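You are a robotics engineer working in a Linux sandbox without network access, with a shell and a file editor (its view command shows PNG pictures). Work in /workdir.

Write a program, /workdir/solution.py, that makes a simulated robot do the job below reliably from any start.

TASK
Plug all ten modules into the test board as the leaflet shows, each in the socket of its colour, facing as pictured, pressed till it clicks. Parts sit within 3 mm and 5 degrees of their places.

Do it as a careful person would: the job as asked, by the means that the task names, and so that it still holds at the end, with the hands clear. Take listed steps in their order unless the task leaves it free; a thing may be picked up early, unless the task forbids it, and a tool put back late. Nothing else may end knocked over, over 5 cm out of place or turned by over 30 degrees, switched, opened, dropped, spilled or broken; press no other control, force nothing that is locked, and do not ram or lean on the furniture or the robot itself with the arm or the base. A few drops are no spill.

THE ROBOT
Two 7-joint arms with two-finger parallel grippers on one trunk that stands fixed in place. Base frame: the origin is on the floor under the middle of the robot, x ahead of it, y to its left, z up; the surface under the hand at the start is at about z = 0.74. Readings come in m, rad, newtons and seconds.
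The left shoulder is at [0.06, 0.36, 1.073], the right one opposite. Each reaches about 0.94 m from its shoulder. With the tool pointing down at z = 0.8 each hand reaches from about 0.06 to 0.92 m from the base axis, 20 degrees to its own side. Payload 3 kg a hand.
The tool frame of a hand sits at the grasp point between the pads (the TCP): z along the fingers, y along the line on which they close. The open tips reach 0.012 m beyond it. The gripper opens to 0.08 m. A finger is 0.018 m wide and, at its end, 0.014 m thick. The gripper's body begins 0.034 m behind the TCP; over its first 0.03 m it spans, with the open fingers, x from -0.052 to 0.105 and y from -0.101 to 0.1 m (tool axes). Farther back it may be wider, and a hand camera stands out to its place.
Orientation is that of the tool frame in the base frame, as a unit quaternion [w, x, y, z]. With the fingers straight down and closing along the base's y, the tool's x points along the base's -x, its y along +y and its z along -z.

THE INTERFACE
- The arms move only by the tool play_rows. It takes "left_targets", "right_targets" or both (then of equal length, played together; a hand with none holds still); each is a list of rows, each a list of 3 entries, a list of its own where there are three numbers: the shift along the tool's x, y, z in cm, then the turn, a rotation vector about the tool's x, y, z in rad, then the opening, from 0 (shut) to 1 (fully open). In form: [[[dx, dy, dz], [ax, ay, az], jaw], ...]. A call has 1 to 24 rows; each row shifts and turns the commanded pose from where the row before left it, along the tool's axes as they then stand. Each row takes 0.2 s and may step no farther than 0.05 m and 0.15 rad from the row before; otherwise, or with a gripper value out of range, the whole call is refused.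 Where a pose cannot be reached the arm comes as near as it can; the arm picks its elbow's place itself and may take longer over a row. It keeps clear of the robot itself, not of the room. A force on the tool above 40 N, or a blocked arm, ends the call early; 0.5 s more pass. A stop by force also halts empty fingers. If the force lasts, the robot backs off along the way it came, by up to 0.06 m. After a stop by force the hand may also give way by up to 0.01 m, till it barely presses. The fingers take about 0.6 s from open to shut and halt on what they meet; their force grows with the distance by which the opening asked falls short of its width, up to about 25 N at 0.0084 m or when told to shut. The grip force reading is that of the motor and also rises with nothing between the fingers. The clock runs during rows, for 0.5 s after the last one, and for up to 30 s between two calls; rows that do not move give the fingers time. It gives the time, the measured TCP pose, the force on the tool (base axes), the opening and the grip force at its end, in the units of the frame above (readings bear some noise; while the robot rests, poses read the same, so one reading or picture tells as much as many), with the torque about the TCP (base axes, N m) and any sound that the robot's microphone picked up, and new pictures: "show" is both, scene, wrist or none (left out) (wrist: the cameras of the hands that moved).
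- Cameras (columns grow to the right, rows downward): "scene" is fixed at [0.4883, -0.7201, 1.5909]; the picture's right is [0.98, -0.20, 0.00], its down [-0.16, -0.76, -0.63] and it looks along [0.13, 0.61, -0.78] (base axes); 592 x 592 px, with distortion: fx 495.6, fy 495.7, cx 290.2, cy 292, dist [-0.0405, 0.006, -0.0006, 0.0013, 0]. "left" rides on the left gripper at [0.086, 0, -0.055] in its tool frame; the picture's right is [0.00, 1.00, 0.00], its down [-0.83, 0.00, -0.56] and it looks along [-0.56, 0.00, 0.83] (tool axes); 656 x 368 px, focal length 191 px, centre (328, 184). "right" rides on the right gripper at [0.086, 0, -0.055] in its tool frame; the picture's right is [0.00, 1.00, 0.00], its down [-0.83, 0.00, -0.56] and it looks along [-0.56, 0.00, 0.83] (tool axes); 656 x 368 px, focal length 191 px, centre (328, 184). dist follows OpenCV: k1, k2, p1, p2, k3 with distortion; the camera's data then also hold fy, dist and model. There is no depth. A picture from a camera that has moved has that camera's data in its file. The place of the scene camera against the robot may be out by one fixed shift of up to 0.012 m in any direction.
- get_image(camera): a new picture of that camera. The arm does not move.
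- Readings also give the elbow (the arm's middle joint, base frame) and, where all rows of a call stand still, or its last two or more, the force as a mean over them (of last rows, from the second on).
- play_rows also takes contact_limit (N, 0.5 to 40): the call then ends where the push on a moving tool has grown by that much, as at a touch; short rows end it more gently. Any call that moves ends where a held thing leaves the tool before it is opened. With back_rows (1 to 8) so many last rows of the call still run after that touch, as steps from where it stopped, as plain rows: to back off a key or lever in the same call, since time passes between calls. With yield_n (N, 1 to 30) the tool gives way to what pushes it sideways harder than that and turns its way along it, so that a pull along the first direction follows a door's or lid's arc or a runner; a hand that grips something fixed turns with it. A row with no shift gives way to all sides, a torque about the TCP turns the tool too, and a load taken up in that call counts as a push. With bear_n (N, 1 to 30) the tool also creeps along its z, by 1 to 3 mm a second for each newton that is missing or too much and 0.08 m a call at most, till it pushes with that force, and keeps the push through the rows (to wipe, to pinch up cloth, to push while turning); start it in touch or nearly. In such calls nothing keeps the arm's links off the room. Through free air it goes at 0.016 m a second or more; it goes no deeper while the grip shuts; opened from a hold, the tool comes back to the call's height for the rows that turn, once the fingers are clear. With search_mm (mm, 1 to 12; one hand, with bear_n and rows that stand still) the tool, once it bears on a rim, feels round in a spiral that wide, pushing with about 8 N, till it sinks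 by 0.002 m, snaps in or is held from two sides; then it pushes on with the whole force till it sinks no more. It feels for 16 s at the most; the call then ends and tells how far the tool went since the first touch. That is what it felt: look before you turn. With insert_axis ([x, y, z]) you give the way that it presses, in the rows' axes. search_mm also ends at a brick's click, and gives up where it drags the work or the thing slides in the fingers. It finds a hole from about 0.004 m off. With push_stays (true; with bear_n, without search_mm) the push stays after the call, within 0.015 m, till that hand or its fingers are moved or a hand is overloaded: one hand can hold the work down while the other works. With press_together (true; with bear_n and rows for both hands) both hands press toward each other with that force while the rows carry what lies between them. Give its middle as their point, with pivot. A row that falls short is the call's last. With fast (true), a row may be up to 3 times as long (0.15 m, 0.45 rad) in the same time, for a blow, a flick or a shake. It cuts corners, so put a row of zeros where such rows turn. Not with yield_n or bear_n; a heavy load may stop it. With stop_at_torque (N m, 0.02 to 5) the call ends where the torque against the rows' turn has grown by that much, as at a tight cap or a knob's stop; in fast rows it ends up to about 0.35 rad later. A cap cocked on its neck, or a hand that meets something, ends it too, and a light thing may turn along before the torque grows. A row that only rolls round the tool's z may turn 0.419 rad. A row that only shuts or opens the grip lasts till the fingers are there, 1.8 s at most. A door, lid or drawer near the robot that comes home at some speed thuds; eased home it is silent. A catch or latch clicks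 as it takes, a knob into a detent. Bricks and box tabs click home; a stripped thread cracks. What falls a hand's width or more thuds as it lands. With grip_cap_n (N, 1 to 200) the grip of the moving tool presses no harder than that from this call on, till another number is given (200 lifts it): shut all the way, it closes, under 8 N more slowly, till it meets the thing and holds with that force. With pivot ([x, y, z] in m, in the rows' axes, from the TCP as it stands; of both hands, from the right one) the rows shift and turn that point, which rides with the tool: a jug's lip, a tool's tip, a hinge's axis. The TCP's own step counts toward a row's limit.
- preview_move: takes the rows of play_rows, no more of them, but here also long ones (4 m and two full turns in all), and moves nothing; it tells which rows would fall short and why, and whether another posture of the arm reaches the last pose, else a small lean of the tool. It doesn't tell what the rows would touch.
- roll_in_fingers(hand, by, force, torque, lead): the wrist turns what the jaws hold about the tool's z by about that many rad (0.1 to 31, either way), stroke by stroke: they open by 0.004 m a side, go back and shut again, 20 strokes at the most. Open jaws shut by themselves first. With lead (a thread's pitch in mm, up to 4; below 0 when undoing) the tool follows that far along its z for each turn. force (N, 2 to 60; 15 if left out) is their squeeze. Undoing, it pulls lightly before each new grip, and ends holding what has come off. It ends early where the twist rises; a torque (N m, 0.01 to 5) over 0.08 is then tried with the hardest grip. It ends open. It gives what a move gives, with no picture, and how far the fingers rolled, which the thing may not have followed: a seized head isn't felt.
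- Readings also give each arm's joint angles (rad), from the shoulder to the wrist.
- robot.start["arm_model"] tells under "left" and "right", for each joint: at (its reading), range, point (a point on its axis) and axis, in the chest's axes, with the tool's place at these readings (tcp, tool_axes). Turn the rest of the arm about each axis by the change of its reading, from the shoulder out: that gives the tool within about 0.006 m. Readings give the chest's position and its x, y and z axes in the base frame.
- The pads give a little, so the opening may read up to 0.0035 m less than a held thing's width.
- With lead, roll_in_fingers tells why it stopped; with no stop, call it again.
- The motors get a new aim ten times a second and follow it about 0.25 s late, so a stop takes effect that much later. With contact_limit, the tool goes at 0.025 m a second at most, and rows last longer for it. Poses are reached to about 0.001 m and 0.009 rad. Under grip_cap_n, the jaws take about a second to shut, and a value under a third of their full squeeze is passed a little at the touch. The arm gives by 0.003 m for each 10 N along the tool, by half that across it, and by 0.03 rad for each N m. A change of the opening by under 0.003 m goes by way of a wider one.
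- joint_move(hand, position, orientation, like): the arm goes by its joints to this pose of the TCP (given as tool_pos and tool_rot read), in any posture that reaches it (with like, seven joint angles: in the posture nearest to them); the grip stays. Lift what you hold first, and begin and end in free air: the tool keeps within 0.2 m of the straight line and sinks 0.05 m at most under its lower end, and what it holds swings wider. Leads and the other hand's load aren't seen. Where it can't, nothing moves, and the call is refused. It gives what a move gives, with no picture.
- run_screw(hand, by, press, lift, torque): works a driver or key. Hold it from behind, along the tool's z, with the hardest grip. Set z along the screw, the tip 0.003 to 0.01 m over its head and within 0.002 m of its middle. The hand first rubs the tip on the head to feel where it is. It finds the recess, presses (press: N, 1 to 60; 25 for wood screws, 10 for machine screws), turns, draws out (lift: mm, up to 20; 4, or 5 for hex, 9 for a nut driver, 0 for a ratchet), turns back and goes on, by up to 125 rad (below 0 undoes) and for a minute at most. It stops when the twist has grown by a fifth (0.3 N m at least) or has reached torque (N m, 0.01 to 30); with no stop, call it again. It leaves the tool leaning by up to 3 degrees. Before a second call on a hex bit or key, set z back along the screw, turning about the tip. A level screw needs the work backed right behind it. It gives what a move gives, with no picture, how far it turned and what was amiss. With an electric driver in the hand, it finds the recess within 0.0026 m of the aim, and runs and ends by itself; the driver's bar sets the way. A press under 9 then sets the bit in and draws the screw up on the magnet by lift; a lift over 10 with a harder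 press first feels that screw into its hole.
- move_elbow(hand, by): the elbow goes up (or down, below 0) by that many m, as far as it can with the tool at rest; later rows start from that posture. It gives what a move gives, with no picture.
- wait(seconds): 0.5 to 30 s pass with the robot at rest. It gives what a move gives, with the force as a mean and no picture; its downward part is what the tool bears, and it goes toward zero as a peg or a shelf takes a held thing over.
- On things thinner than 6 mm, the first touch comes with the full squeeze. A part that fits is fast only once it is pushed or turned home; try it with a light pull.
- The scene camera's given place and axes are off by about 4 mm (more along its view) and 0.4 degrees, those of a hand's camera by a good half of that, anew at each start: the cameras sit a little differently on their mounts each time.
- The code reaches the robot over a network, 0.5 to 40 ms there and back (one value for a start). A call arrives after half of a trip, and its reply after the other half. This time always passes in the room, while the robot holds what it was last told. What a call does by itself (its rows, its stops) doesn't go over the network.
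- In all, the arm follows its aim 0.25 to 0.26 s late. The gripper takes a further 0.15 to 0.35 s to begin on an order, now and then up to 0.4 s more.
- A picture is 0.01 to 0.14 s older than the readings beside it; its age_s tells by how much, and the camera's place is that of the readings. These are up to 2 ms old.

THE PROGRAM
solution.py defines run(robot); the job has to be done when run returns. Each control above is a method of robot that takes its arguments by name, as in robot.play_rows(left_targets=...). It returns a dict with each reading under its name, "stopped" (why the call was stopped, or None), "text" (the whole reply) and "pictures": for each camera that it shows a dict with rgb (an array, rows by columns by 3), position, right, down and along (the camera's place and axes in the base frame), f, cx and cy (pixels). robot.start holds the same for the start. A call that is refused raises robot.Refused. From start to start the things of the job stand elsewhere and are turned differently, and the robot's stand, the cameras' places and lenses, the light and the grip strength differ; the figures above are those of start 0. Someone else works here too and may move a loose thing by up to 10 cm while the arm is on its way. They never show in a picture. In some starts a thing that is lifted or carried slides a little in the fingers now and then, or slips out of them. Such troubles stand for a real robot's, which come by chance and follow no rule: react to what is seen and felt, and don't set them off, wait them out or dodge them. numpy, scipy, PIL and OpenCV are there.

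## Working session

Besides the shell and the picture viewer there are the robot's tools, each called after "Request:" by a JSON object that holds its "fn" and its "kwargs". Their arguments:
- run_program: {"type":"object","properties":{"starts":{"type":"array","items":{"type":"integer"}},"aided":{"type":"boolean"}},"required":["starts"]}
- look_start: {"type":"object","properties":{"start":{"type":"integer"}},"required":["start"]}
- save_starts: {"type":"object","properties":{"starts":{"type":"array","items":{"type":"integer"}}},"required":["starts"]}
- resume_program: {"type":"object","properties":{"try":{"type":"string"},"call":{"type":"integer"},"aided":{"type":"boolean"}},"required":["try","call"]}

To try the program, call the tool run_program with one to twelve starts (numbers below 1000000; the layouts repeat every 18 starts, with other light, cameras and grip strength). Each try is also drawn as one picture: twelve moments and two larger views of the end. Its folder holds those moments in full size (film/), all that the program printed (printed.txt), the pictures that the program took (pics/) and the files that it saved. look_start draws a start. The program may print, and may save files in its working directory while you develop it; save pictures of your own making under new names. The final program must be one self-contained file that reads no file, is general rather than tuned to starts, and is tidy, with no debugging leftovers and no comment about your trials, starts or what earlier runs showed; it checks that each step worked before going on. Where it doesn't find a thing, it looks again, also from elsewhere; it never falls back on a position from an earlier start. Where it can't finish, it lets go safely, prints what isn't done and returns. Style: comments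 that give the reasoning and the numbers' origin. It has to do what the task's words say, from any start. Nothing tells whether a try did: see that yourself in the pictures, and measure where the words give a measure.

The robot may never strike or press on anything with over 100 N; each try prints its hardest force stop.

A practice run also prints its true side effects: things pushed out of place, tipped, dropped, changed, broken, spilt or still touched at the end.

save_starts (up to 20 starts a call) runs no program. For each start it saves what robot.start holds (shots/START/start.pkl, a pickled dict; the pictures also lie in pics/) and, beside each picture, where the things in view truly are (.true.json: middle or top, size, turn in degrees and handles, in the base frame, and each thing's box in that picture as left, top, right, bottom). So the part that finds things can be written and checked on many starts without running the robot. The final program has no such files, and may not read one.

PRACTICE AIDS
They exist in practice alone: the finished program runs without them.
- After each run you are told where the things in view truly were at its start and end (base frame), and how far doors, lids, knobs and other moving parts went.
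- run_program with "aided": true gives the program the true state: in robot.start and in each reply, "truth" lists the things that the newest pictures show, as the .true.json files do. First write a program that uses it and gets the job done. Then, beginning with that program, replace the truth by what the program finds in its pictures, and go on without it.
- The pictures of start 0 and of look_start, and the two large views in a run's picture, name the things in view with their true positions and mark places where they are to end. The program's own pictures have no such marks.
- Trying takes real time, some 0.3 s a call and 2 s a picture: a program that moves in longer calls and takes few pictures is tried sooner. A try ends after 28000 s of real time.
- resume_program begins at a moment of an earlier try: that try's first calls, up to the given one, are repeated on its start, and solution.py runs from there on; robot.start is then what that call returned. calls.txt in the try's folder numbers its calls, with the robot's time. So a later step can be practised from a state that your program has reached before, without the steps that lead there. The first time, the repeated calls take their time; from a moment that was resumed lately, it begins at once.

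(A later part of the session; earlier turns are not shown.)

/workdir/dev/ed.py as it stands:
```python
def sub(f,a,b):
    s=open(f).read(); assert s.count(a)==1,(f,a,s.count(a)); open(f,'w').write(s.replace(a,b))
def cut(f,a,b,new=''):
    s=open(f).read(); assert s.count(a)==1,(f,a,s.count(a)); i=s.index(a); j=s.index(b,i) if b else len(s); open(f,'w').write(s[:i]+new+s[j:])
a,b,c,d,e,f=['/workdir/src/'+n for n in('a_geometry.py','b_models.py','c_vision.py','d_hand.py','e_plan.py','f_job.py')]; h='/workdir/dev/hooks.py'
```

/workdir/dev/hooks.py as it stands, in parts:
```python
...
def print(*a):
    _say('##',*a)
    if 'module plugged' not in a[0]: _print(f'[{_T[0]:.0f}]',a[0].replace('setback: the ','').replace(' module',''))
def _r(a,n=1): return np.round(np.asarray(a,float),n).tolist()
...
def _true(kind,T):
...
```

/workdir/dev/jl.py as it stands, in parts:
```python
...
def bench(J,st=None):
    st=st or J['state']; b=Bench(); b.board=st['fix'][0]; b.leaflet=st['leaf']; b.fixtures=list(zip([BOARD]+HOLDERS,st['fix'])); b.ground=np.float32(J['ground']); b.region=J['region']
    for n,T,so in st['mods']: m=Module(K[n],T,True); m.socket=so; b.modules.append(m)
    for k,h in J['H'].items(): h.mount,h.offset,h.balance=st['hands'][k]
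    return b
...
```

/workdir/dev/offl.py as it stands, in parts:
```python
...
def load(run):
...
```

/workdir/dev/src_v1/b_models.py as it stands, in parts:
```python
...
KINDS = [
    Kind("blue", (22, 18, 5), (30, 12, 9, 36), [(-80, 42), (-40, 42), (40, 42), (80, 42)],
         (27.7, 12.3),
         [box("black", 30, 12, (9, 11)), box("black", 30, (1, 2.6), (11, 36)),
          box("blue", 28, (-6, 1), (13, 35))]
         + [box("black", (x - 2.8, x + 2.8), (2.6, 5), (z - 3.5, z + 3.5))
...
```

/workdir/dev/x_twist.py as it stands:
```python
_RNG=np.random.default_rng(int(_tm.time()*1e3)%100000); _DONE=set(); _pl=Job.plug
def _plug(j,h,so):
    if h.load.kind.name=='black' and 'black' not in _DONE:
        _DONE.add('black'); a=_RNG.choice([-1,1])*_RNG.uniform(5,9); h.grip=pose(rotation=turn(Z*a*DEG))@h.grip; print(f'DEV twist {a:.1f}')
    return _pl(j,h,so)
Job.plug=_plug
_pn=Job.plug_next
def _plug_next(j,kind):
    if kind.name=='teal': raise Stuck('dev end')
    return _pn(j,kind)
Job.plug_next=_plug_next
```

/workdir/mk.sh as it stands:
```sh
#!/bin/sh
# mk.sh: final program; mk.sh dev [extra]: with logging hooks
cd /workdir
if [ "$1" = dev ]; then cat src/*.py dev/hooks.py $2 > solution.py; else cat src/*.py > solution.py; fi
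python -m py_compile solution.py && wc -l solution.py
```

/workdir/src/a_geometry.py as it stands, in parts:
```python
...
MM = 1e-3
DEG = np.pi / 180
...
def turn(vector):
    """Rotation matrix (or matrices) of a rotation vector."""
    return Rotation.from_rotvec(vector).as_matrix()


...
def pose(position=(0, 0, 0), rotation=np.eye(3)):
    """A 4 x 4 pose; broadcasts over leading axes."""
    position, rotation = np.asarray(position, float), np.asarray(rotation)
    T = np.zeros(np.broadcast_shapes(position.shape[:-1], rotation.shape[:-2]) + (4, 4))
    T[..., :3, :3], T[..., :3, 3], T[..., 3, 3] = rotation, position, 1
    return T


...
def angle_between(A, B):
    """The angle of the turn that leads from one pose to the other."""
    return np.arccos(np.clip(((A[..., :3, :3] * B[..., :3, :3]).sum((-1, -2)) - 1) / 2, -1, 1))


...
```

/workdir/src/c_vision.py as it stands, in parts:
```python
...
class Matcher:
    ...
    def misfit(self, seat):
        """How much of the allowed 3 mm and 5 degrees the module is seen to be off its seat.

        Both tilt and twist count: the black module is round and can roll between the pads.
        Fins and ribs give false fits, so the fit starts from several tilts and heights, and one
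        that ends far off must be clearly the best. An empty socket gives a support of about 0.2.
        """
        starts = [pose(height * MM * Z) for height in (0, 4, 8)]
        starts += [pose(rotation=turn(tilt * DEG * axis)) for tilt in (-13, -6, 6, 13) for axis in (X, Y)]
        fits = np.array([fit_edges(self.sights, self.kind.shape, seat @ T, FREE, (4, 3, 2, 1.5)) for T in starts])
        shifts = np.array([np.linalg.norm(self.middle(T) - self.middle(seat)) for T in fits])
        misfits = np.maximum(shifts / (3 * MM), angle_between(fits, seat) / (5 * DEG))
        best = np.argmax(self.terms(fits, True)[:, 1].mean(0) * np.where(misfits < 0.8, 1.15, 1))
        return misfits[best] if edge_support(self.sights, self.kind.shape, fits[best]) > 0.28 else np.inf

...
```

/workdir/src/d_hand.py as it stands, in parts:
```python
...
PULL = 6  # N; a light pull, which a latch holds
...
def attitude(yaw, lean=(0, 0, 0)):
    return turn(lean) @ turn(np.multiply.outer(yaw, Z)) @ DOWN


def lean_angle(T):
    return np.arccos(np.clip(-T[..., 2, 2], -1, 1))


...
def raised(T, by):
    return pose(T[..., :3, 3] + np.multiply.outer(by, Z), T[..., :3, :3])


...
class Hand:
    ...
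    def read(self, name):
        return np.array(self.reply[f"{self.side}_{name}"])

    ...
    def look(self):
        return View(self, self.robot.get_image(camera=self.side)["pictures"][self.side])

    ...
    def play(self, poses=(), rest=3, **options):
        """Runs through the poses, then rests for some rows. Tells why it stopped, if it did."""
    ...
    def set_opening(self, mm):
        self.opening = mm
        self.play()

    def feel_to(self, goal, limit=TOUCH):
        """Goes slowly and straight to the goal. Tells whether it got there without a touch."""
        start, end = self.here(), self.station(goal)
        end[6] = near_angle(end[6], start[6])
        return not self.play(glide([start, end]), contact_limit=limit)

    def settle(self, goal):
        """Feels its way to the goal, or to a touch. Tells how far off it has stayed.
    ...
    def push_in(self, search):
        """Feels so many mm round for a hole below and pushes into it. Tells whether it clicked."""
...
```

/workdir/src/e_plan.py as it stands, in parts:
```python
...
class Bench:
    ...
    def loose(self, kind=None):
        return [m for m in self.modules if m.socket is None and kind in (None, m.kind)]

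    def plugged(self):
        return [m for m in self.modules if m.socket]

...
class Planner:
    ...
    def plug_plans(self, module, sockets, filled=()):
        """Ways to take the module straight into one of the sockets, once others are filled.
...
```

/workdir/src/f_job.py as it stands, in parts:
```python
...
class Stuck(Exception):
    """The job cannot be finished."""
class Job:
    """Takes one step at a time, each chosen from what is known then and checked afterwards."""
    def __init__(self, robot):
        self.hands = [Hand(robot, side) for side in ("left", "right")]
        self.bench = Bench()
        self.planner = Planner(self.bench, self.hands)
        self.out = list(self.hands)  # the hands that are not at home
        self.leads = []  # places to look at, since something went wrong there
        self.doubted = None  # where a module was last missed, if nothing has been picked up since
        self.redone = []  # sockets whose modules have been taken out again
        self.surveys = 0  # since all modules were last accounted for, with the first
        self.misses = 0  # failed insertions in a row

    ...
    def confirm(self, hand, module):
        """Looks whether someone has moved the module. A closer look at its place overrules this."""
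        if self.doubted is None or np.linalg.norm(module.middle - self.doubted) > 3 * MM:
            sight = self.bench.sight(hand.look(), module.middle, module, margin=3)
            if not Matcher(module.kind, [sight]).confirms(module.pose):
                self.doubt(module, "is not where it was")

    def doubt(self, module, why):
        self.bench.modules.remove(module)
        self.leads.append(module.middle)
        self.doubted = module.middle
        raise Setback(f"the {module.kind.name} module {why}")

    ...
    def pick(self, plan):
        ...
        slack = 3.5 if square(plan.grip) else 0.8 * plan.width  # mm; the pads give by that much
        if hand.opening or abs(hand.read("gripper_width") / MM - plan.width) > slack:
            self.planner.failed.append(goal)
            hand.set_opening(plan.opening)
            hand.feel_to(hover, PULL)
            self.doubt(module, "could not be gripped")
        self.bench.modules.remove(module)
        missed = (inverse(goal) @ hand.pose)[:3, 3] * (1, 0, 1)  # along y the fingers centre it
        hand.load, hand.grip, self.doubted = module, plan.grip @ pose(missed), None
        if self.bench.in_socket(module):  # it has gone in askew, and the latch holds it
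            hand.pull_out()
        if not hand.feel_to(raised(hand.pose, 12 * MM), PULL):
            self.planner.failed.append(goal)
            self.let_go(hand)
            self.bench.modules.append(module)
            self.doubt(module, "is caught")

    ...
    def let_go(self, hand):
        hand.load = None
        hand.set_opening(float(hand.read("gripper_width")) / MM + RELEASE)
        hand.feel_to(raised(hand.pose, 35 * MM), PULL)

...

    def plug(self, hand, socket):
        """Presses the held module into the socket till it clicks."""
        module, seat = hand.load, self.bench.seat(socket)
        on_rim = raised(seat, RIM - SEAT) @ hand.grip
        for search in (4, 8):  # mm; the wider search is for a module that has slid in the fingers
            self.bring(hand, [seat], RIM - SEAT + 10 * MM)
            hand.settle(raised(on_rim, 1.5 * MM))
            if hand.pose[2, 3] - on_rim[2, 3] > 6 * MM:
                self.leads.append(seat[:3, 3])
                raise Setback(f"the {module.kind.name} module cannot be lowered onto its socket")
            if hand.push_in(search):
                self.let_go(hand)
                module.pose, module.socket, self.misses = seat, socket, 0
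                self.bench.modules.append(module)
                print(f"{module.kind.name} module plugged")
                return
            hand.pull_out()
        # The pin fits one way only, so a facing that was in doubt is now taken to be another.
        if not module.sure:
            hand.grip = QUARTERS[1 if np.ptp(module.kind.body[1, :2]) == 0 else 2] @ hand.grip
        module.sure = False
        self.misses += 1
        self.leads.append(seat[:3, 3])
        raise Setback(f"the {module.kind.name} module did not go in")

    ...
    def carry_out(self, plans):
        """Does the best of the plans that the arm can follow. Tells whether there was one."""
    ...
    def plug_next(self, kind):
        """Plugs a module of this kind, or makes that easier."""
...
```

```bash
cd /workdir && cat > dev/x_sq.py <<'E'
_RNG=np.random.default_rng(int(_tm.time()*1e3)%100000); _K=[0]; _pl=Job.plug; B_=KINDS[1]
def _yaw(h,seat):
    h.look(); return _true(B_,seat)
_lg=Job.let_go; _SQ=[None]
def _let_go(j,h):
    if _SQ[0] is None or h.load is None or not h.clicked: return _lg(j,h)
    seat=_SQ[0]; _SQ[0]=None; h.load=None
    h.set_opening(22); a=_yaw(h,seat)
    z=_RNG.choice([17,19,20]); G=min((pose((0,0,z*MM),attitude(k*np.pi)) for k in (0,1)),key=lambda G:angle_between(seat@G,h.pose))
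    off=h.settle(seat@G); h.set_opening(0); w=h.read('gripper_width'); F=h.read('contact_force'); b=_yaw(h,seat)
    h.set_opening(22); h.feel_to(raised(h.pose,35*MM),PULL); c=_yaw(h,seat)
    print('SQ',z,a[-18:],'->',b[-18:],'->',c[5:],'off',_r(off*1e3),'w',w,F)
Job.let_go=_let_go
def _plug(j,h,so):
    a=_RNG.choice([-1,1])*_RNG.uniform(4,9); h.grip=pose(rotation=turn(Z*a*DEG))@h.grip; _SQ[0]=j.bench.seat(so); _K[0]+=1
    return _pl(j,h,so)
Job.plug=_plug
_g=grips
def grips(kind,axis):
    G,a,o=_g(kind,axis)
    return (G,a*0+50,o) if axis==0 else (G,a,o)
Job.confirm=lambda *a:None
_step=Job.step
def _st(j):
    b=j.bench
    if not b.fixtures or any(h.load for h in j.hands) or j.leads: return _step(j)
    if _K[0]>=6 or _T[0]>1000: return True
    for m in b.plugged():
        m.socket=None; m.sure=True
        if not j.carry_out(j.planner.plug_plans(m,B_.sockets)): print('no replug'); return True
        return False
    if not b.loose(B_): return _step(j)
    j.plug_next(B_); return False
Job.step=_st
E
./mk.sh dev dev/x_sq.py && python -c "import solution"
```

```text
1993 solution.py
```

Request:
{"fn": "run_program", "kwargs": {"starts": [314,317], "aided": true}}

```text
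start 314: the program ran to its end; ended at 734 s after 458 calls; force stops 0; side effects: none; picture: runs/028_start314/film.png
truly, at the start (base frame, m): blue speed module middle [0.657, 0.344, 0.764], turned 178.0 degrees; blue speed module middle [0.8, 0.381, 0.758], turned -2.0 degrees; blue speed module middle [0.48, 0.261, 0.758], turned -161.0 degrees; blue speed module middle [0.795, 0.101, 0.758], turned 54.0 degrees; teal flight module middle [0.677, -0.215, 0.76], turned -15.0 degrees; beige satellite module middle [0.678, 0.172, 0.756], turned 136.0 degrees; white radio module middle [0.752, -0.281, 0.764], turned 141.0 degrees; purple video module middle [0.513, -0.019, 0.752], turned 162.0 degrees; black filter module middle [0.533, -0.197, 0.764], turned 30.0 degrees; yellow power plug middle [0.738, -0.114, 0.764], turned 54.0 degrees; speed module holder middle [0.639, 0.322, 0.748], turned -95.0 degrees; module holder middle [0.645, -0.214, 0.748], turned -79.0 degrees; leaflet middle [0.979, 0.006, 0.873], turned -91.0 degrees
truly, at the end (base frame, m): blue speed module middle [0.657, 0.344, 0.764], turned 178.0 degrees; blue speed module middle [0.8, 0.381, 0.758], turned -2.0 degrees; blue speed module middle [0.48, 0.261, 0.758], turned -161.0 degrees; blue speed module middle [0.795, 0.101, 0.758], turned 54.0 degrees; teal flight module middle [0.677, -0.215, 0.76], turned -15.0 degrees; beige satellite module middle [0.678, 0.172, 0.756], turned 136.0 degrees; white radio module middle [0.752, -0.281, 0.764], turned 141.0 degrees; purple video module middle [0.513, -0.019, 0.752], turned 162.0 degrees; black filter module middle [0.703, 0.06, 0.775], turned -90.0 degrees; yellow power plug middle [0.738, -0.114, 0.764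], turned 54.0 degrees; speed module holder middle [0.639, 0.322, 0.748], turned -95.0 degrees; module holder middle [0.645, -0.214, 0.748], turned -79.0 degrees
[444] SQ
[492] SQ
[542] SQ
[610] SQ
[675] SQ
[730] SQ
[730] all tens are plugged
end t=734 calls 458 pics 90 real 452 cpu 87 rss 406

start 317: the program ran to its end; ended at 1031 s after 583 calls; force stops 0; side effects: none; picture: runs/028_start317/film.png
truly, at the start (base frame, m): blue speed module middle [0.766, 0.186, 0.746], turned 75.0 degrees; blue speed module middle [0.795, 0.3, 0.758], turned 144.0 degrees; blue speed module middle [0.786, 0.369, 0.758], turned -109.0 degrees; blue speed module middle [0.506, 0.357, 0.758], turned 90.0 degrees; teal flight module middle [0.478, 0.028, 0.754], turned 130.0 degrees; beige satellite module middle [0.375, 0.041, 0.751], turned -47.0 degrees; white radio module middle [0.567, 0.153, 0.758], turned -133.0 degrees; purple video module middle [0.553, 0.021, 0.752], turned -72.0 degrees; black filter module middle [0.741, -0.22, 0.764], turned 88.0 degrees; yellow power plug middle [0.478, 0.15, 0.758], turned -77.0 degrees; speed module holder middle [0.64, 0.377, 0.748], turned -90.0 degrees; module holder middle [0.694, -0.19, 0.748], turned -88.0 degrees
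truly, at the end (base frame, m): blue speed module middle [0.397, -0.057, 0.746], turned 60.0 degrees; blue speed module middle [0.506, 0.357, 0.758], turned 90.0 degrees; teal flight module middle [0.478, 0.028, 0.754], turned 130.0 degrees; beige satellite module middle [0.375, 0.041, 0.751], turned -47.0 degrees; white radio module middle [0.567, 0.153, 0.758], turned -133.0 degrees; purple video module middle [0.554, 0.034, 0.752], turned -61.0 degrees; black filter module middle [0.703, 0.11, 0.775], turned -90.0 degrees; yellow power plug middle [0.478, 0.15, 0.758], turned -77.0 degrees; speed module holder middle [0.64, 0.377, 0.748], turned -90.0 degrees; module holder middle [0.694, -0.19, 0.748], turned -88.0 degrees; leaflet middle [0.945, 0.218, 0.873], turned -89.0 degrees
[446] SQ
[512] SQ
[570] SQ
[594] black cannot be lowered onto its socket
[627] SQ
[974] SQ
[1026] SQ
[1026] all tens are plugged
end t=1031 calls 583 pics 112 real 607 cpu 119 rss 409
```

```bash
cd /workdir && grep -h "SQ" runs/028_start31[47]/log.txt; grep -n -A22 -m1 "PICK black.*socket (0" <(awk -F'[][]' '$2>565' runs/028_start317/log.txt) | cut -c1-200; awk -F'[][]' '$2>594 && $2<632' runs/028_start317/log.txt | cut -c1-180; grep PICK runs/028_start317/log.txt
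```

```text
[ 444.2] ## SQ 20 0.7] yaw-4 tilt0/0 -> 0.7] yaw-0 tilt0/1 -> d[-0.5, 0.0, -0.7] yaw-0 tilt0/1 off 1.0 w 0.0127 [-3.1  1.2 -0.2]
[ 491.6] ## SQ 20 -0.7] yaw4 tilt0/0 -> 0.7] yaw-1 tilt0/0 -> d[-0.5, 1.0, -0.7] yaw-1 tilt0/0 off 0.4 w 0.0128 [1.2 0.8 0.2]
[ 542.4] ## SQ 20 0.7] yaw-4 tilt0/0 -> 0.7] yaw-0 tilt0/1 -> d[-0.5, 0.0, -0.7] yaw-0 tilt0/1 off 0.6 w 0.0129 [ 2.8 -1.3  1.1]
[ 610.2] ## SQ 17 -0.7] yaw7 tilt0/1 -> 0.7] yaw-1 tilt0/0 -> d[-0.5, 0.0, -0.7] yaw-1 tilt0/0 off 0.5 w 0.0131 [2.7 0.6 0.2]
[ 675.1] ## SQ 17 0.7] yaw-3 tilt0/1 -> -0.7] yaw1 tilt0/0 -> d[-0.5, 0.0, -0.7] yaw1 tilt0/0 off 0.6 w 0.0133 [-1.7  0.  -0.6]
[ 729.5] ## SQ 17 -0.7] yaw6 tilt0/0 -> 0.7] yaw-0 tilt0/1 -> d[-0.5, 0.0, -0.7] yaw-0 tilt0/1 off 0.6 w 0.0132 [ 1.7  0.7 -0.1]
[ 445.8] ## SQ 20 0.7] yaw-3 tilt0/0 -> 0.7] yaw-1 tilt0/1 -> d[-1.3, -0.9, -0.7] yaw-1 tilt0/1 off 0.1 w 0.0131 [ 2.3 -0.4  0.5]
[ 511.9] ## SQ 17 0.7] yaw-7 tilt0/0 -> 0.7] yaw-0 tilt0/1 -> d[-1.3, 0.1, -0.7] yaw-0 tilt0/1 off 0.8 w 0.0131 [ 2.8 -0.7  0.3]
[ 570.2] ## SQ 17 -0.7] yaw6 tilt0/0 -> -0.7] yaw1 tilt0/1 -> d[-1.3, -0.9, -0.7] yaw1 tilt0/1 off 0.4 w 0.013 [1.5 0.9 0.2]
[ 626.7] ## SQ 20 16.3] yaw2 tilt0/0 -> .3] yaw-0 tilt0/91 -> d[199.7, 188.1, 27.3] yaw-0 tilt0/91 off 131.9 w 0.0 [0.3 0.  0.6]
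[ 973.5] ## SQ 19 0.7] yaw-6 tilt0/0 -> 0.7] yaw-0 tilt0/2 -> d[-0.3, -0.9, -0.7] yaw-0 tilt0/2 off 0.6 w 0.0131 [ 3.8 -2.1  0.6]
[1026.1] ## SQ 17 -0.7] yaw8 tilt0/0 -> 0.7] yaw-0 tilt0/1 -> d[-1.3, -0.9, -0.7] yaw-0 tilt0/1 off 0.3 w 0.0129 [2.2 0.4 0.8]
10:[ 570.2] PICK black left cost 0.6 axis 1 w 13 pitch 0 lean 0 [2.0, 0.0, 26.0] open 29 socket (0, 42) goal [0.7017, 0.1071, 0.7823]
11-[ 572.6]   c329 l 6r  [0.7014, 0.1084, 0.8218] F [0.1, 0.9, -0.5] w 0.0293
12-[ 574.3]   c330 l 5r {'contact_limit': 3.0} [0.7014, 0.1077, 0.8136] F [0.3, -0.6, -0.2] w 0.0293
13-[ 576.9]   c331 l 6r {'contact_limit': 3.0} [0.7018, 0.109, 0.782] F [0.3, 0.6, 0.3] w 0.0293
14-[ 578.4]   c332 l 5r {'contact_limit': 3.0} [0.7021, 0.1088, 0.7811] F [-0.7, -0.3, 0.4] w 0.0293
15-[ 579.9]   c333 l 5r {'contact_limit': 3.0} [0.7007, 0.1075, 0.7823] F [0.3, 0.5, 0.2] w 0.0293
16-[ 581.4]   c334 l 5r {'contact_limit': 3.0} [0.7016, 0.1074, 0.7812] F [-0.9, 0.2, -0.6] w 0.0293
17-[ 582.9]   c335 l 3r  [0.7026, 0.1073, 0.7816] F [3.3, -1.0, -0.5] w 0.0122
18-[ 584.0]   c336 l 3r  [0.7028, 0.1074, 0.7825] F [-2.4, 0.2, -8.4] w 0.0122
19-[ 585.3]   c337 l 3r  [0.7051, 0.1059, 0.7904] F [-0.4, 0.0, -0.8] w 0.0122 heard: pop
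20-[ 586.4]   c338 l 3r  [0.7049, 0.1062, 0.7944] F [0.1, -0.2, 0.1] w 0.0122
21-[ 588.2]   c339 l 5r {'contact_limit': 6} [0.7045, 0.1061, 0.8064] F [-0.4, -0.1, 0.2] w 0.012
22-[ 588.2]   pic 72
23-[ 588.2] lifted black TRUE d[-0.3, -0.2, 8.1] yaw2 tilt0/0
24-[ 590.3]   c342 l 8r  [0.7026, 0.1081, 0.8447] F [0.2, 0.6, 0.1] w 0.012
25-[ 593.2]   c343 l 6r {'contact_limit': 3.0} [0.7035, 0.1082, 0.7983] F [-0.9, -0.7, 0.7] w 0.012 stopped in row 5 (left hand): the force on the tool changed by as much as was asked; the commanded p
26-[ 593.2]   pic 73
27-[ 593.2] inhand black TRUE d[0.3, -1.1, 8.0] yaw-6 tilt0/0
28-[ 593.2] brought [0.7017, 0.1091, 0.7563] up [0.0, 0.0, 1.0] tcp goal [0.702, 0.1065, 0.7824] lean 0
29-[ 594.4]   c345 l 5r {'contact_limit': 3.0} [0.7032, 0.1078, 0.7967] F [-0.7, -1.1, -0.2] w 0.012 stopped in row 3 (left hand): the force on the tool changed by as much as was asked; the commanded 
30-[ 594.4] ## setback: the black module cannot be lowered onto its socket
31-[ 594.4] RECOVER
32-[ 597.3]   c346 l 6r {'contact_limit': 6} [0.7049, 0.1056, 0.8354] F [0.2, -0.7, 0.4] w 0.012
[ 594.4]   c345 l 5r {'contact_limit': 3.0} [0.7032, 0.1078, 0.7967] F [-0.7, -1.1, -0.2] w 0.012 stopped in row 3 (left hand): the force on the tool changed by as much as was aske
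[ 594.4] ## setback: the black module cannot be lowered onto its socket
[ 594.4] RECOVER
[ 597.3]   c346 l 6r {'contact_limit': 6} [0.7049, 0.1056, 0.8354] F [0.2, -0.7, 0.4] w 0.012
[ 597.3] PUT_DOWN
[ 601.3]   c348 l 16r  [0.4802, -0.08, 0.8453] F [0.1, -0.5, -0.7] w 0.012
[ 605.2]   c349 l 7r {'contact_limit': 3.0} [0.4765, -0.0824, 0.7804] F [-0.2, -0.8, 0.4] w 0.012
[ 606.7]   c350 l 5r {'contact_limit': 3.0} [0.4804, -0.0818, 0.7798] F [-0.8, 0.1, 0.2] w 0.012
[ 608.2]   c351 l 5r {'contact_limit': 3.0} [0.4808, -0.0811, 0.7811] F [0.5, 0.0, 0.4] w 0.012
[ 609.7]   c352 l 5r {'contact_limit': 3.0} [0.4795, -0.0813, 0.7805] F [0.3, -0.5, -0.7] w 0.012
[ 609.7]   pic 74
[ 609.7] inhand black TRUE d[0.6, -0.6, 8.2] yaw-5 tilt0/0
[ 609.7] brought [0.48, -0.08, 0.74] up [0.0, 0.0, 1.0] tcp goal [0.48, -0.0826, 0.7661] lean 0
[ 611.1]   c354 l 5r {'contact_limit': 3.0} [0.4795, -0.0814, 0.7736] F [0.1, -0.5, 0.0] w 0.012 stopped in row 3 (left hand): the force on the tool changed by as much as was asked
[ 612.1]   c355 l 5r {'contact_limit': 1.5} [0.4794, -0.0814, 0.7736] F [-0.8, -1.5, 0.1] w 0.012 stopped in row 3 (left hand): the force on the tool changed by as much as was aske
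[ 613.6]   c356 l 3r  [0.4794, -0.0814, 0.7736] F [0.4, 0.5, -0.6] w 0.022
[ 613.6]   pic 75
[ 621.2]   c358 l 15r {'contact_limit': 3.0} [0.6033, 0.022, 0.7739] F [-0.1, -0.8, -0.2] w 0.022 stopped in row 8 (left hand): the force on the tool changed by as much as was aske
[ 622.7]   c359 l 3r  [0.6033, 0.022, 0.774] F [0.3, 0.0, 0.6] w 0.0
[ 622.7]   pic 76
[ 624.0]   c361 l 3r  [0.6033, 0.022, 0.774] F [0.3, 0.3, -0.9] w 0.0219
[ 626.7]   c362 l 6r {'contact_limit': 6} [0.6023, 0.023, 0.8067] F [-0.5, -0.7, 0.5] w 0.0219
[ 626.7]   pic 77
[ 626.7] ## SQ 20 16.3] yaw2 tilt0/0 -> .3] yaw-0 tilt0/91 -> d[199.7, 188.1, 27.3] yaw-0 tilt0/91 off 131.9 w 0.0 [0.3 0.  0.6]
[ 626.7] PARK
[ 368.7] PICK black right cost 2.4 axis 1 w 13 pitch 5 lean 5 [2.0, -0.0, 30.0] open 29 socket (0, 42) goal [0.7403, -0.2185, 0.776]
[ 452.6] PICK black left cost 0.6 axis 1 w 13 pitch 0 lean 0 [2.0, 0.0, 26.0] open 29 socket (0, 42) goal [0.7017, 0.1071, 0.7823]
[ 511.9] PICK black left cost 0.6 axis 1 w 13 pitch 0 lean 0 [2.0, 0.0, 26.0] open 29 socket (0, 42) goal [0.7017, 0.1071, 0.7823]
[ 570.2] PICK black left cost 0.6 axis 1 w 13 pitch 0 lean 0 [2.0, 0.0, 26.0] open 29 socket (0, 42) goal [0.7017, 0.1071, 0.7823]
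[ 728.2] PICK blue left cost 11.1 axis 0 w 30 pitch 90 lean 2 [0.0, 14.0, 16.0] open 46 socket None goal [0.7631, 0.1865, 0.76]
[ 821.9] PICK black left cost 5.1 axis 0 w 13 pitch 60 lean 29 [-0.0, -14.0, 32.0] open 29 socket None goal [0.5147, -0.0796, 0.7604]
[ 913.8] PICK black left cost 0.6 axis 1 w 13 pitch 0 lean 0 [2.0, 0.0, 26.0] open 29 socket (0, 42) goal [0.4774, -0.1226, 0.766]
[ 973.5] PICK black left cost 0.6 axis 1 w 13 pitch 0 lean 0 [2.0, 0.0, 26.0] open 29 socket (0, 42) goal [0.7017, 0.1071, 0.7823]
```

```bash
cd /workdir/dev && python - <<'E'
from ed import *
sub(c,"""        Both tilt and twist count: the black module is round and can roll between the pads.
""","")
sub(f,"""        self.doubted = None  # where a module was last missed, if nothing has been picked up since
""","""        self.doubted = []  # places where a module has been missed
""")
sub(f,"""        if self.doubted is None or np.linalg.norm(module.middle - self.doubted) > 3 * MM:
""","""        if all(np.linalg.norm(module.middle - place) > 3 * MM for place in self.doubted):
""")
sub(f,"""        self.doubted = module.middle
""","""        self.doubted.append(module.middle)
""")
sub(f,"""        hand.load, hand.grip, self.doubted = module, plan.grip @ pose(missed), None
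""","""        hand.load, hand.grip = module, plan.grip @ pose(missed)
""")
sub(f,"""    def plug(self, hand, socket):
""",'''    def square_up(self, hand, seat):
        """Pinches the seated black module's base plate, which turns it true to its socket.

        Its round can may roll between the pads, and its small pin leaves it 8 degrees of play.
        The plate begins 9 mm over the pin's foot; the finger tips go 2 mm lower.
        """
        R = (seat @ hand.grip)[:3, :3]
        hand.load = None
        hand.set_opening(22)  # 4 mm to each side of the plate
        hand.settle(pose(seat[:3, 3] + 7 * MM * Z - 12 * MM * R[:, 2], R))
        hand.set_opening(0)

    def plug(self, hand, socket):
''')
sub(f,"""            if hand.push_in(search):
                self.let_go(hand)
""","""            if hand.push_in(search):
                if module.kind.name == "black":
                    self.square_up(hand, seat)
                self.let_go(hand)
""")
E
grep -n "doubted" ../src/*.py; cd .. && grep -h -E "PICK black.*socket \(0" runs/0*/log.txt | sed -E 's/.*axis ([0-9]) w [0-9]+ pitch ([0-9]+).*/\1 \2/' | sort | uniq -c; ./mk.sh dev dev/x_twist.py
```

```text
../src/f_job.py:25:        self.doubted = []  # places where a module has been missed
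../src/f_job.py:162:        if all(np.linalg.norm(module.middle - place) > 3 * MM for place in self.doubted):
../src/f_job.py:170:        self.doubted.append(module.middle)
     33 1 0
      2 1 15
      2 1 20
      3 1 5
      1 [ 558.7] PICK black right cost 3.7 axis 1 pitch 20 lean 20 [0.0, 0.0, 30.0] open 29 socket (0, 42) goal [0.7505, -0.1762, 0.776]
      1 [ 568.9] PICK black left cost 2.3 axis 1 pitch 15 lean 15 [0.0, 0.0, 28.0] open 29 socket (0, 42) goal [0.5611, -0.0882, 0.768]
      1 [ 574.4] PICK black right cost 3.7 axis 1 pitch 20 lean 20 [0.0, 0.0, 30.0] open 29 socket (0, 42) goal [0.7502, -0.1768, 0.776]
      1 [ 595.9] PICK black left cost 2.3 axis 1 pitch 15 lean 15 [0.0, 0.0, 28.0] open 29 socket (0, 42) goal [0.5614, -0.0877, 0.768]
      1 [ 627.8] PICK black right cost 0.7 axis 1 pitch 0 lean 0 [-2.0, 0.0, 26.0] open 29 socket (0, 42) goal [0.6686, -0.2972, 0.772]
      1 [ 637.5] PICK black left cost 1.0 axis 1 pitch 0 lean 0 [2.0, 0.0, 26.0] open 29 socket (0, 42) goal [0.5349, -0.1963, 0.772]
      1 [ 685.3] PICK black right cost 1.7 axis 1 pitch 0 lean 0 [-2.0, 0.0, 26.0] open 29 socket (0, 42) goal [0.6788, -0.3013, 0.772]
      1 [ 689.3] PICK black right cost 0.7 axis 1 pitch 0 lean 0 [2.0, -0.0, 30.0] open 29 socket (0, 42) goal [0.4829, -0.3292, 0.77]
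      1 [ 708.1] PICK black right cost 2.2 axis 1 pitch 5 lean 5 [2.0, -0.0, 30.0] open 29 socket (0, 42) goal [0.6471, -0.2299, 0.776]
      1 [ 725.0] PICK black right cost 2.2 axis 1 pitch 5 lean 5 [2.0, -0.0, 30.0] open 29 socket (0, 42) goal [0.6475, -0.2307, 0.776]
      1 [ 750.1] PICK black left cost 0.6 axis 1 pitch 0 lean 0 [-2.0, 0.0, 26.0] open 29 socket (0, 42) goal [0.4404, 0.002, 0.766]
      1 [ 751.6] PICK black left cost 0.6 axis 1 pitch 0 lean 0 [-2.0, 0.0, 26.0] open 29 socket (0, 42) goal [0.4404, 0.0, 0.766]
      1 [ 808.7] PICK black right cost 2.7 axis 1 pitch 15 lean 15 [0.0, 0.0, 28.0] open 29 socket (0, 42) goal [0.6979, -0.2044, 0.774]
      1 [ 905.9] PICK black right cost 2.5 axis 1 pitch 5 lean 5 [2.0, -0.0, 30.0] open 29 socket (0, 42) goal [0.741, -0.2171, 0.776]
      1 [ 997.0] PICK black right cost 2.1 axis 1 pitch 0 lean 0 [-2.0, 0.0, 26.0] open 29 socket (0, 42) goal [0.6807, -0.3533, 0.772]
      1 [1010.6] PICK black right cost 0.6 axis 1 pitch 0 lean 0 [0.0, 0.0, 30.0] open 29 socket (0, 42) goal [0.4401, -0.0803, 0.77]
      1 [1032.9] PICK black left cost 0.6 axis 1 pitch 0 lean 0 [2.0, 0.0, 26.0] open 29 socket (0, 42) goal [0.4588, 0.0583, 0.766]
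      1 [1035.3] PICK black right cost 0.6 axis 1 pitch 0 lean 0 [-2.0, 0.0, 26.0] open 29 socket (0, 42) goal [0.6088, -0.3957, 0.772]
      1 [1098.7] PICK black left cost 0.6 axis 1 pitch 0 lean 0 [-2.0, 0.0, 26.0] open 29 socket (0, 42) goal [0.4799, 0.061, 0.766]
      1 [1176.2] PICK black left cost 0.6 axis 1 pitch 0 lean 0 [-2.0, 0.0, 26.0] open 29 socket (0, 42) goal [0.4402, 0.122, 0.766]
      1 [1187.9] PICK black right cost 3.1 axis 1 pitch 20 lean 20 [2.0, -0.0, 32.0] open 29 socket (0, 42) goal [0.8316, -0.1855, 0.772]
      1 [1349.6] PICK black right cost 2.9 axis 1 pitch 20 lean 20 [2.0, -0.0, 32.0] open 29 socket (0, 42) goal [0.9105, -0.3467, 0.772]
1983 solution.py
```

```bash
cd /workdir && grep -E "PICK black.*pitch (15|20) .*socket \(0" runs/0*/log.txt | cut -c1-110 | awk -F'start' '{split($2,a,"/"); print a[1]%18, $0}'
```

```text
0 runs/014_start180/log.txt:[1349.6] PICK black right cost 2.9 axis 1 pitch 20 lean 20 [2.0, -0.0, 32.0] open 29
17 runs/014_start197/log.txt:[ 574.4] PICK black right cost 3.7 axis 1 pitch 20 lean 20 [0.0, 0.0, 30.0] open 29 
1 runs/018_start199/log.txt:[1187.9] PICK black right cost 3.1 axis 1 pitch 20 lean 20 [2.0, -0.0, 32.0] open 29
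4 runs/018_start202/log.txt:[ 595.9] PICK black left cost 2.3 axis 1 pitch 15 lean 15 [0.0, 0.0, 28.0] open 29 s
17 runs/019_start215/log.txt:[ 558.7] PICK black right cost 3.7 axis 1 pitch 20 lean 20 [0.0, 0.0, 30.0] open 29 
2 runs/019_start218/log.txt:[ 808.7] PICK black right cost 2.7 axis 1 pitch 15 lean 15 [0.0, 0.0, 28.0] open 29 
4 runs/019_start220/log.txt:[ 568.9] PICK black left cost 2.3 axis 1 pitch 15 lean 15 [0.0, 0.0, 28.0] open 29 s
0 runs/020_start234/log.txt:[1155.5] PICK black right cost 2.9 axis 1 w 13 pitch 20 lean 20 [2.0, -0.0, 32.0] op
2 runs/020_start236/log.txt:[1847.2] PICK black right cost 2.7 axis 1 w 13 pitch 15 lean 15 [0.0, 0.0, 28.0] ope
2 runs/021_start254/log.txt:[1118.3] PICK black right cost 2.7 axis 1 w 13 pitch 15 lean 15 [0.0, 0.0, 28.0] ope
17 runs/021_start269/log.txt:[ 574.3] PICK black right cost 3.7 axis 1 w 13 pitch 20 lean 20 [0.0, 0.0, 30.0] ope
```

Request:
{"fn": "run_program", "kwargs": {"starts": [197,202,218,220], "aided": true}}

```text
start 197: the program ran to its end; ended at 810 s after 443 calls; force stops 0; side effects: none; picture: runs/029_start197/film.png
truly, at the start (base frame, m): blue speed module middle [0.584, 0.488, 0.758], turned -19.0 degrees; blue speed module middle [0.773, 0.089, 0.758], turned -139.0 degrees; blue speed module middle [0.715, 0.408, 0.764], turned 136.0 degrees; blue speed module middle [0.554, 0.232, 0.758], turned 150.0 degrees; teal flight module middle [0.66, -0.173, 0.76], turned -64.0 degrees; beige satellite module middle [0.648, -0.385, 0.751], turned -54.0 degrees; white radio module middle [0.603, -0.051, 0.764], turned 0.0 degrees; purple video module middle [0.875, -0.245, 0.752], turned 123.0 degrees; black filter module middle [0.751, -0.177, 0.764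], turned 50.0 degrees; yellow power plug middle [0.439, -0.045, 0.758], turned 135.0 degrees; speed module holder middle [0.693, 0.322, 0.748], turned -89.0 degrees; module holder middle [0.628, -0.193, 0.748], turned -88.0 degrees
truly, at the end (base frame, m): blue speed module middle [0.703, -0.02, 0.775], turned -90.0 degrees; blue speed module middle [0.703, 0.14, 0.775], turned -90.0 degrees; blue speed module middle [0.703, 0.02, 0.775], turned -90.0 degrees; blue speed module middle [0.703, 0.1, 0.775], turned -90.0 degrees; teal flight module middle [0.66, -0.173, 0.76], turned -64.0 degrees; beige satellite module middle [0.648, -0.385, 0.751], turned -54.0 degrees; white radio module middle [0.603, -0.051, 0.764], turned 0.0 degrees; purple video module middle [0.875, -0.245, 0.752], turned 123.0 degrees; black filter module middle [0.703, 0.06, 0.775], turned -84.0 degrees; yellow power plug middle [0.439, -0.045, 0.758], turned 135.0 degrees; speed module holder middle [0.693, 0.322, 0.748], turned -89.0 degrees; module holder middle [0.628, -0.193, 0.748], turned -88.0 degrees
[741] DEV twist 7.8
[800] not finished (dev end); not plugged: teal, beige, purple, white, yellow
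end t=810 calls 443 pics 93 real 693 cpu 115 rss 438

start 202: the program ran to its end; ended at 949 s after 515 calls; force stops 0; side effects: none; picture: runs/029_start202/film.png
truly, at the start (base frame, m): blue speed module middle [0.758, 0.38, 0.764], turned 139.0 degrees; blue speed module middle [0.788, 0.264, 0.764], turned -169.0 degrees; blue speed module middle [0.565, 0.089, 0.758], turned -141.0 degrees; blue speed module middle [0.626, -0.009, 0.758], turned -153.0 degrees; teal flight module middle [0.696, -0.415, 0.757], turned -89.0 degrees; beige satellite module middle [0.612, -0.083, 0.751], turned -38.0 degrees; white radio module middle [0.585, -0.286, 0.758], turned -120.0 degrees; purple video module middle [0.842, -0.145, 0.752], turned 33.0 degrees; black filter module middle [0.562, -0.088, 0.758], turned -152.0 degrees; yellow power plug middle [0.857, -0.296, 0.764], turned 111.0 degrees; module holder middle [0.757, -0.301, 0.748], turned -81.0 degrees; speed module holder middle [0.751, 0.318, 0.748], turned -74.0 degrees
truly, at the end (base frame, m): blue speed module middle [0.803, -0.03, 0.775], turned -90.0 degrees; blue speed module middle [0.803, 0.05, 0.775], turned -90.0 degrees; blue speed module middle [0.803, 0.09, 0.775], turned -91.0 degrees; blue speed module middle [0.803, -0.07, 0.775], turned -90.0 degrees; teal flight module middle [0.696, -0.415, 0.757], turned -89.0 degrees; beige satellite module middle [0.612, -0.083, 0.751], turned -38.0 degrees; white radio module middle [0.585, -0.286, 0.758], turned -120.0 degrees; purple video module middle [0.842, -0.145, 0.752], turned 33.0 degrees; black filter module middle [0.803, 0.01, 0.775], turned -85.0 degrees; yellow power plug middle [0.857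, -0.296, 0.764], turned 111.0 degrees; speed module holder middle [0.751, 0.318, 0.748], turned -74.0 degrees; module holder middle [0.757, -0.301, 0.748], turned -81.0 degrees
[421] blue has left the fingers
[883] DEV twist 5.4
[940] not finished (dev end); not plugged: teal, beige, purple, white, yellow
end t=949 calls 515 pics 100 real 792 cpu 131 rss 501

start 218: the program ran to its end; ended at 1243 s after 669 calls; force stops 0; side effects: none; picture: runs/029_start218/film.png
truly, at the start (base frame, m): blue speed module middle [0.43, 0.14, 0.746], turned -7.0 degrees; blue speed module middle [0.522, 0.098, 0.758], turned 175.0 degrees; blue speed module middle [0.44, 0.32, 0.764], turned 91.0 degrees; blue speed module middle [0.82, -0.045, 0.758], turned -146.0 degrees; teal flight module middle [0.791, 0.033, 0.754], turned -174.0 degrees; beige satellite module middle [0.726, -0.286, 0.757], turned 52.0 degrees; white radio module middle [0.502, -0.036, 0.758], turned 87.0 degrees; purple video module middle [0.672, -0.106, 0.758], turned 69.0 degrees; black filter module middle [0.697, -0.205, 0.764], turned 45.0 degrees; yellow power plug middle [0.748, -0.415, 0.746], turned -7.0 degrees; speed module holder middle [0.518, 0.253, 0.748], turned -93.0 degrees; module holder middle [0.672, -0.292, 0.748], turned -95.0 degrees
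truly, at the end (base frame, m): blue speed module middle [0.703, -0.03, 0.775], turned -90.0 degrees; blue speed module middle [0.703, 0.09, 0.775], turned -90.0 degrees; blue speed module middle [0.703, 0.05, 0.775], turned -90.0 degrees; blue speed module middle [0.703, -0.07, 0.775], turned -90.0 degrees; teal flight module middle [0.791, 0.033, 0.754], turned -174.0 degrees; beige satellite module middle [0.726, -0.286, 0.757], turned 52.0 degrees; white radio module middle [0.502, -0.036, 0.758], turned 87.0 degrees; purple video module middle [0.672, -0.106, 0.758], turned 69.0 degrees; black filter module middle [0.702, 0.01, 0.775], turned -90.0 degrees; yellow power plug middle [0.461, -0.119, 0.758], turned -104.0 degrees; module holder middle [0.672, -0.292, 0.748], turned -95.0 degrees; speed module holder middle [0.518, 0.253, 0.748], turned -93.0 degrees
[911] DEV twist -8.6
[1001] black does not sit well in its socket
[1233] not finished (dev end); not plugged: teal, beige, purple, white, yellow
end t=1243 calls 669 pics 124 real 988 cpu 151 rss 433

start 220: the program ran to its end; ended at 1058 s after 565 calls; force stops 0; side effects: none; picture: runs/029_start220/film.png
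truly, at the start (base frame, m): blue speed module middle [0.758, 0.38, 0.764], turned 139.0 degrees; blue speed module middle [0.789, 0.264, 0.764], turned -169.0 degrees; blue speed module middle [0.566, 0.089, 0.758], turned -141.0 degrees; blue speed module middle [0.626, -0.009, 0.758], turned -153.0 degrees; teal flight module middle [0.696, -0.416, 0.757], turned -89.0 degrees; beige satellite module middle [0.612, -0.084, 0.751], turned -38.0 degrees; white radio module middle [0.585, -0.286, 0.758], turned -120.0 degrees; purple video module middle [0.842, -0.145, 0.752], turned 33.0 degrees; black filter module middle [0.561, -0.088, 0.758], turned -152.0 degrees; yellow power plug middle [0.856, -0.297, 0.764], turned 111.0 degrees; module holder middle [0.757, -0.301, 0.748], turned -81.0 degrees; speed module holder middle [0.752, 0.317, 0.748], turned -74.0 degrees
truly, at the end (base frame, m): blue speed module middle [0.803, -0.03, 0.775], turned -90.0 degrees; blue speed module middle [0.803, 0.05, 0.775], turned -90.0 degrees; blue speed module middle [0.803, -0.07, 0.775], turned -90.0 degrees; blue speed module middle [0.803, 0.09, 0.775], turned -90.0 degrees; teal flight module middle [0.696, -0.416, 0.757], turned -89.0 degrees; beige satellite module middle [0.612, -0.084, 0.751], turned -38.0 degrees; white radio module middle [0.585, -0.286, 0.758], turned -120.0 degrees; purple video module middle [0.842, -0.145, 0.752], turned 33.0 degrees; black filter module middle [0.803, 0.01, 0.775], turned -89.0 degrees; yellow power plug middle [0.856, -0.297, 0.764], turned 111.0 degrees; speed module holder middle [0.752, 0.317, 0.748], turned -74.0 degrees; module holder middle [0.757, -0.301, 0.748], turned -81.0 degrees
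[799] DEV twist -7.1
[799] left arm finds no way
[1047] not finished (dev end); not plugged: teal, beige, purple, white, yellow
end t=1058 calls 565 pics 109 real 844 cpu 126 rss 456
```

```bash
cd /workdir && cat > dev/x_twist.py <<'E'
_RNG=np.random.default_rng(int(_tm.time()*1e3)%100000); _G=[None]; _pl=Job.plug; _sq=Job.square_up
def _plug(j,h,so):
    if h.load.kind.name=='black':
        _G[0]=h.grip; a=_RNG.choice([-1,1])*_RNG.uniform(5,9); h.grip=pose(rotation=turn(Z*a*DEG))@h.grip; print(f'DEV twist {a:.1f} pitch {lean_angle(h.grip)/DEG:.0f}')
    return _pl(j,h,so)
def _square(j,h,seat):
    h.look(); a=_true(KINDS[1],seat); h.grip=_G[0]; _sq(j,h,seat); h.look(); print(f'SQ {a} -> {_true(KINDS[1],seat)} w {h.read("gripper_width")} F {h.read("contact_force")}')
Job.plug=_plug; Job.square_up=_square
_pn=Job.plug_next
def _plug_next(j,kind):
    if kind.name=='teal': raise Stuck('dev end')
    return _pn(j,kind)
Job.plug_next=_plug_next
E
./mk.sh dev dev/x_twist.py
```

```text
1985 solution.py
```

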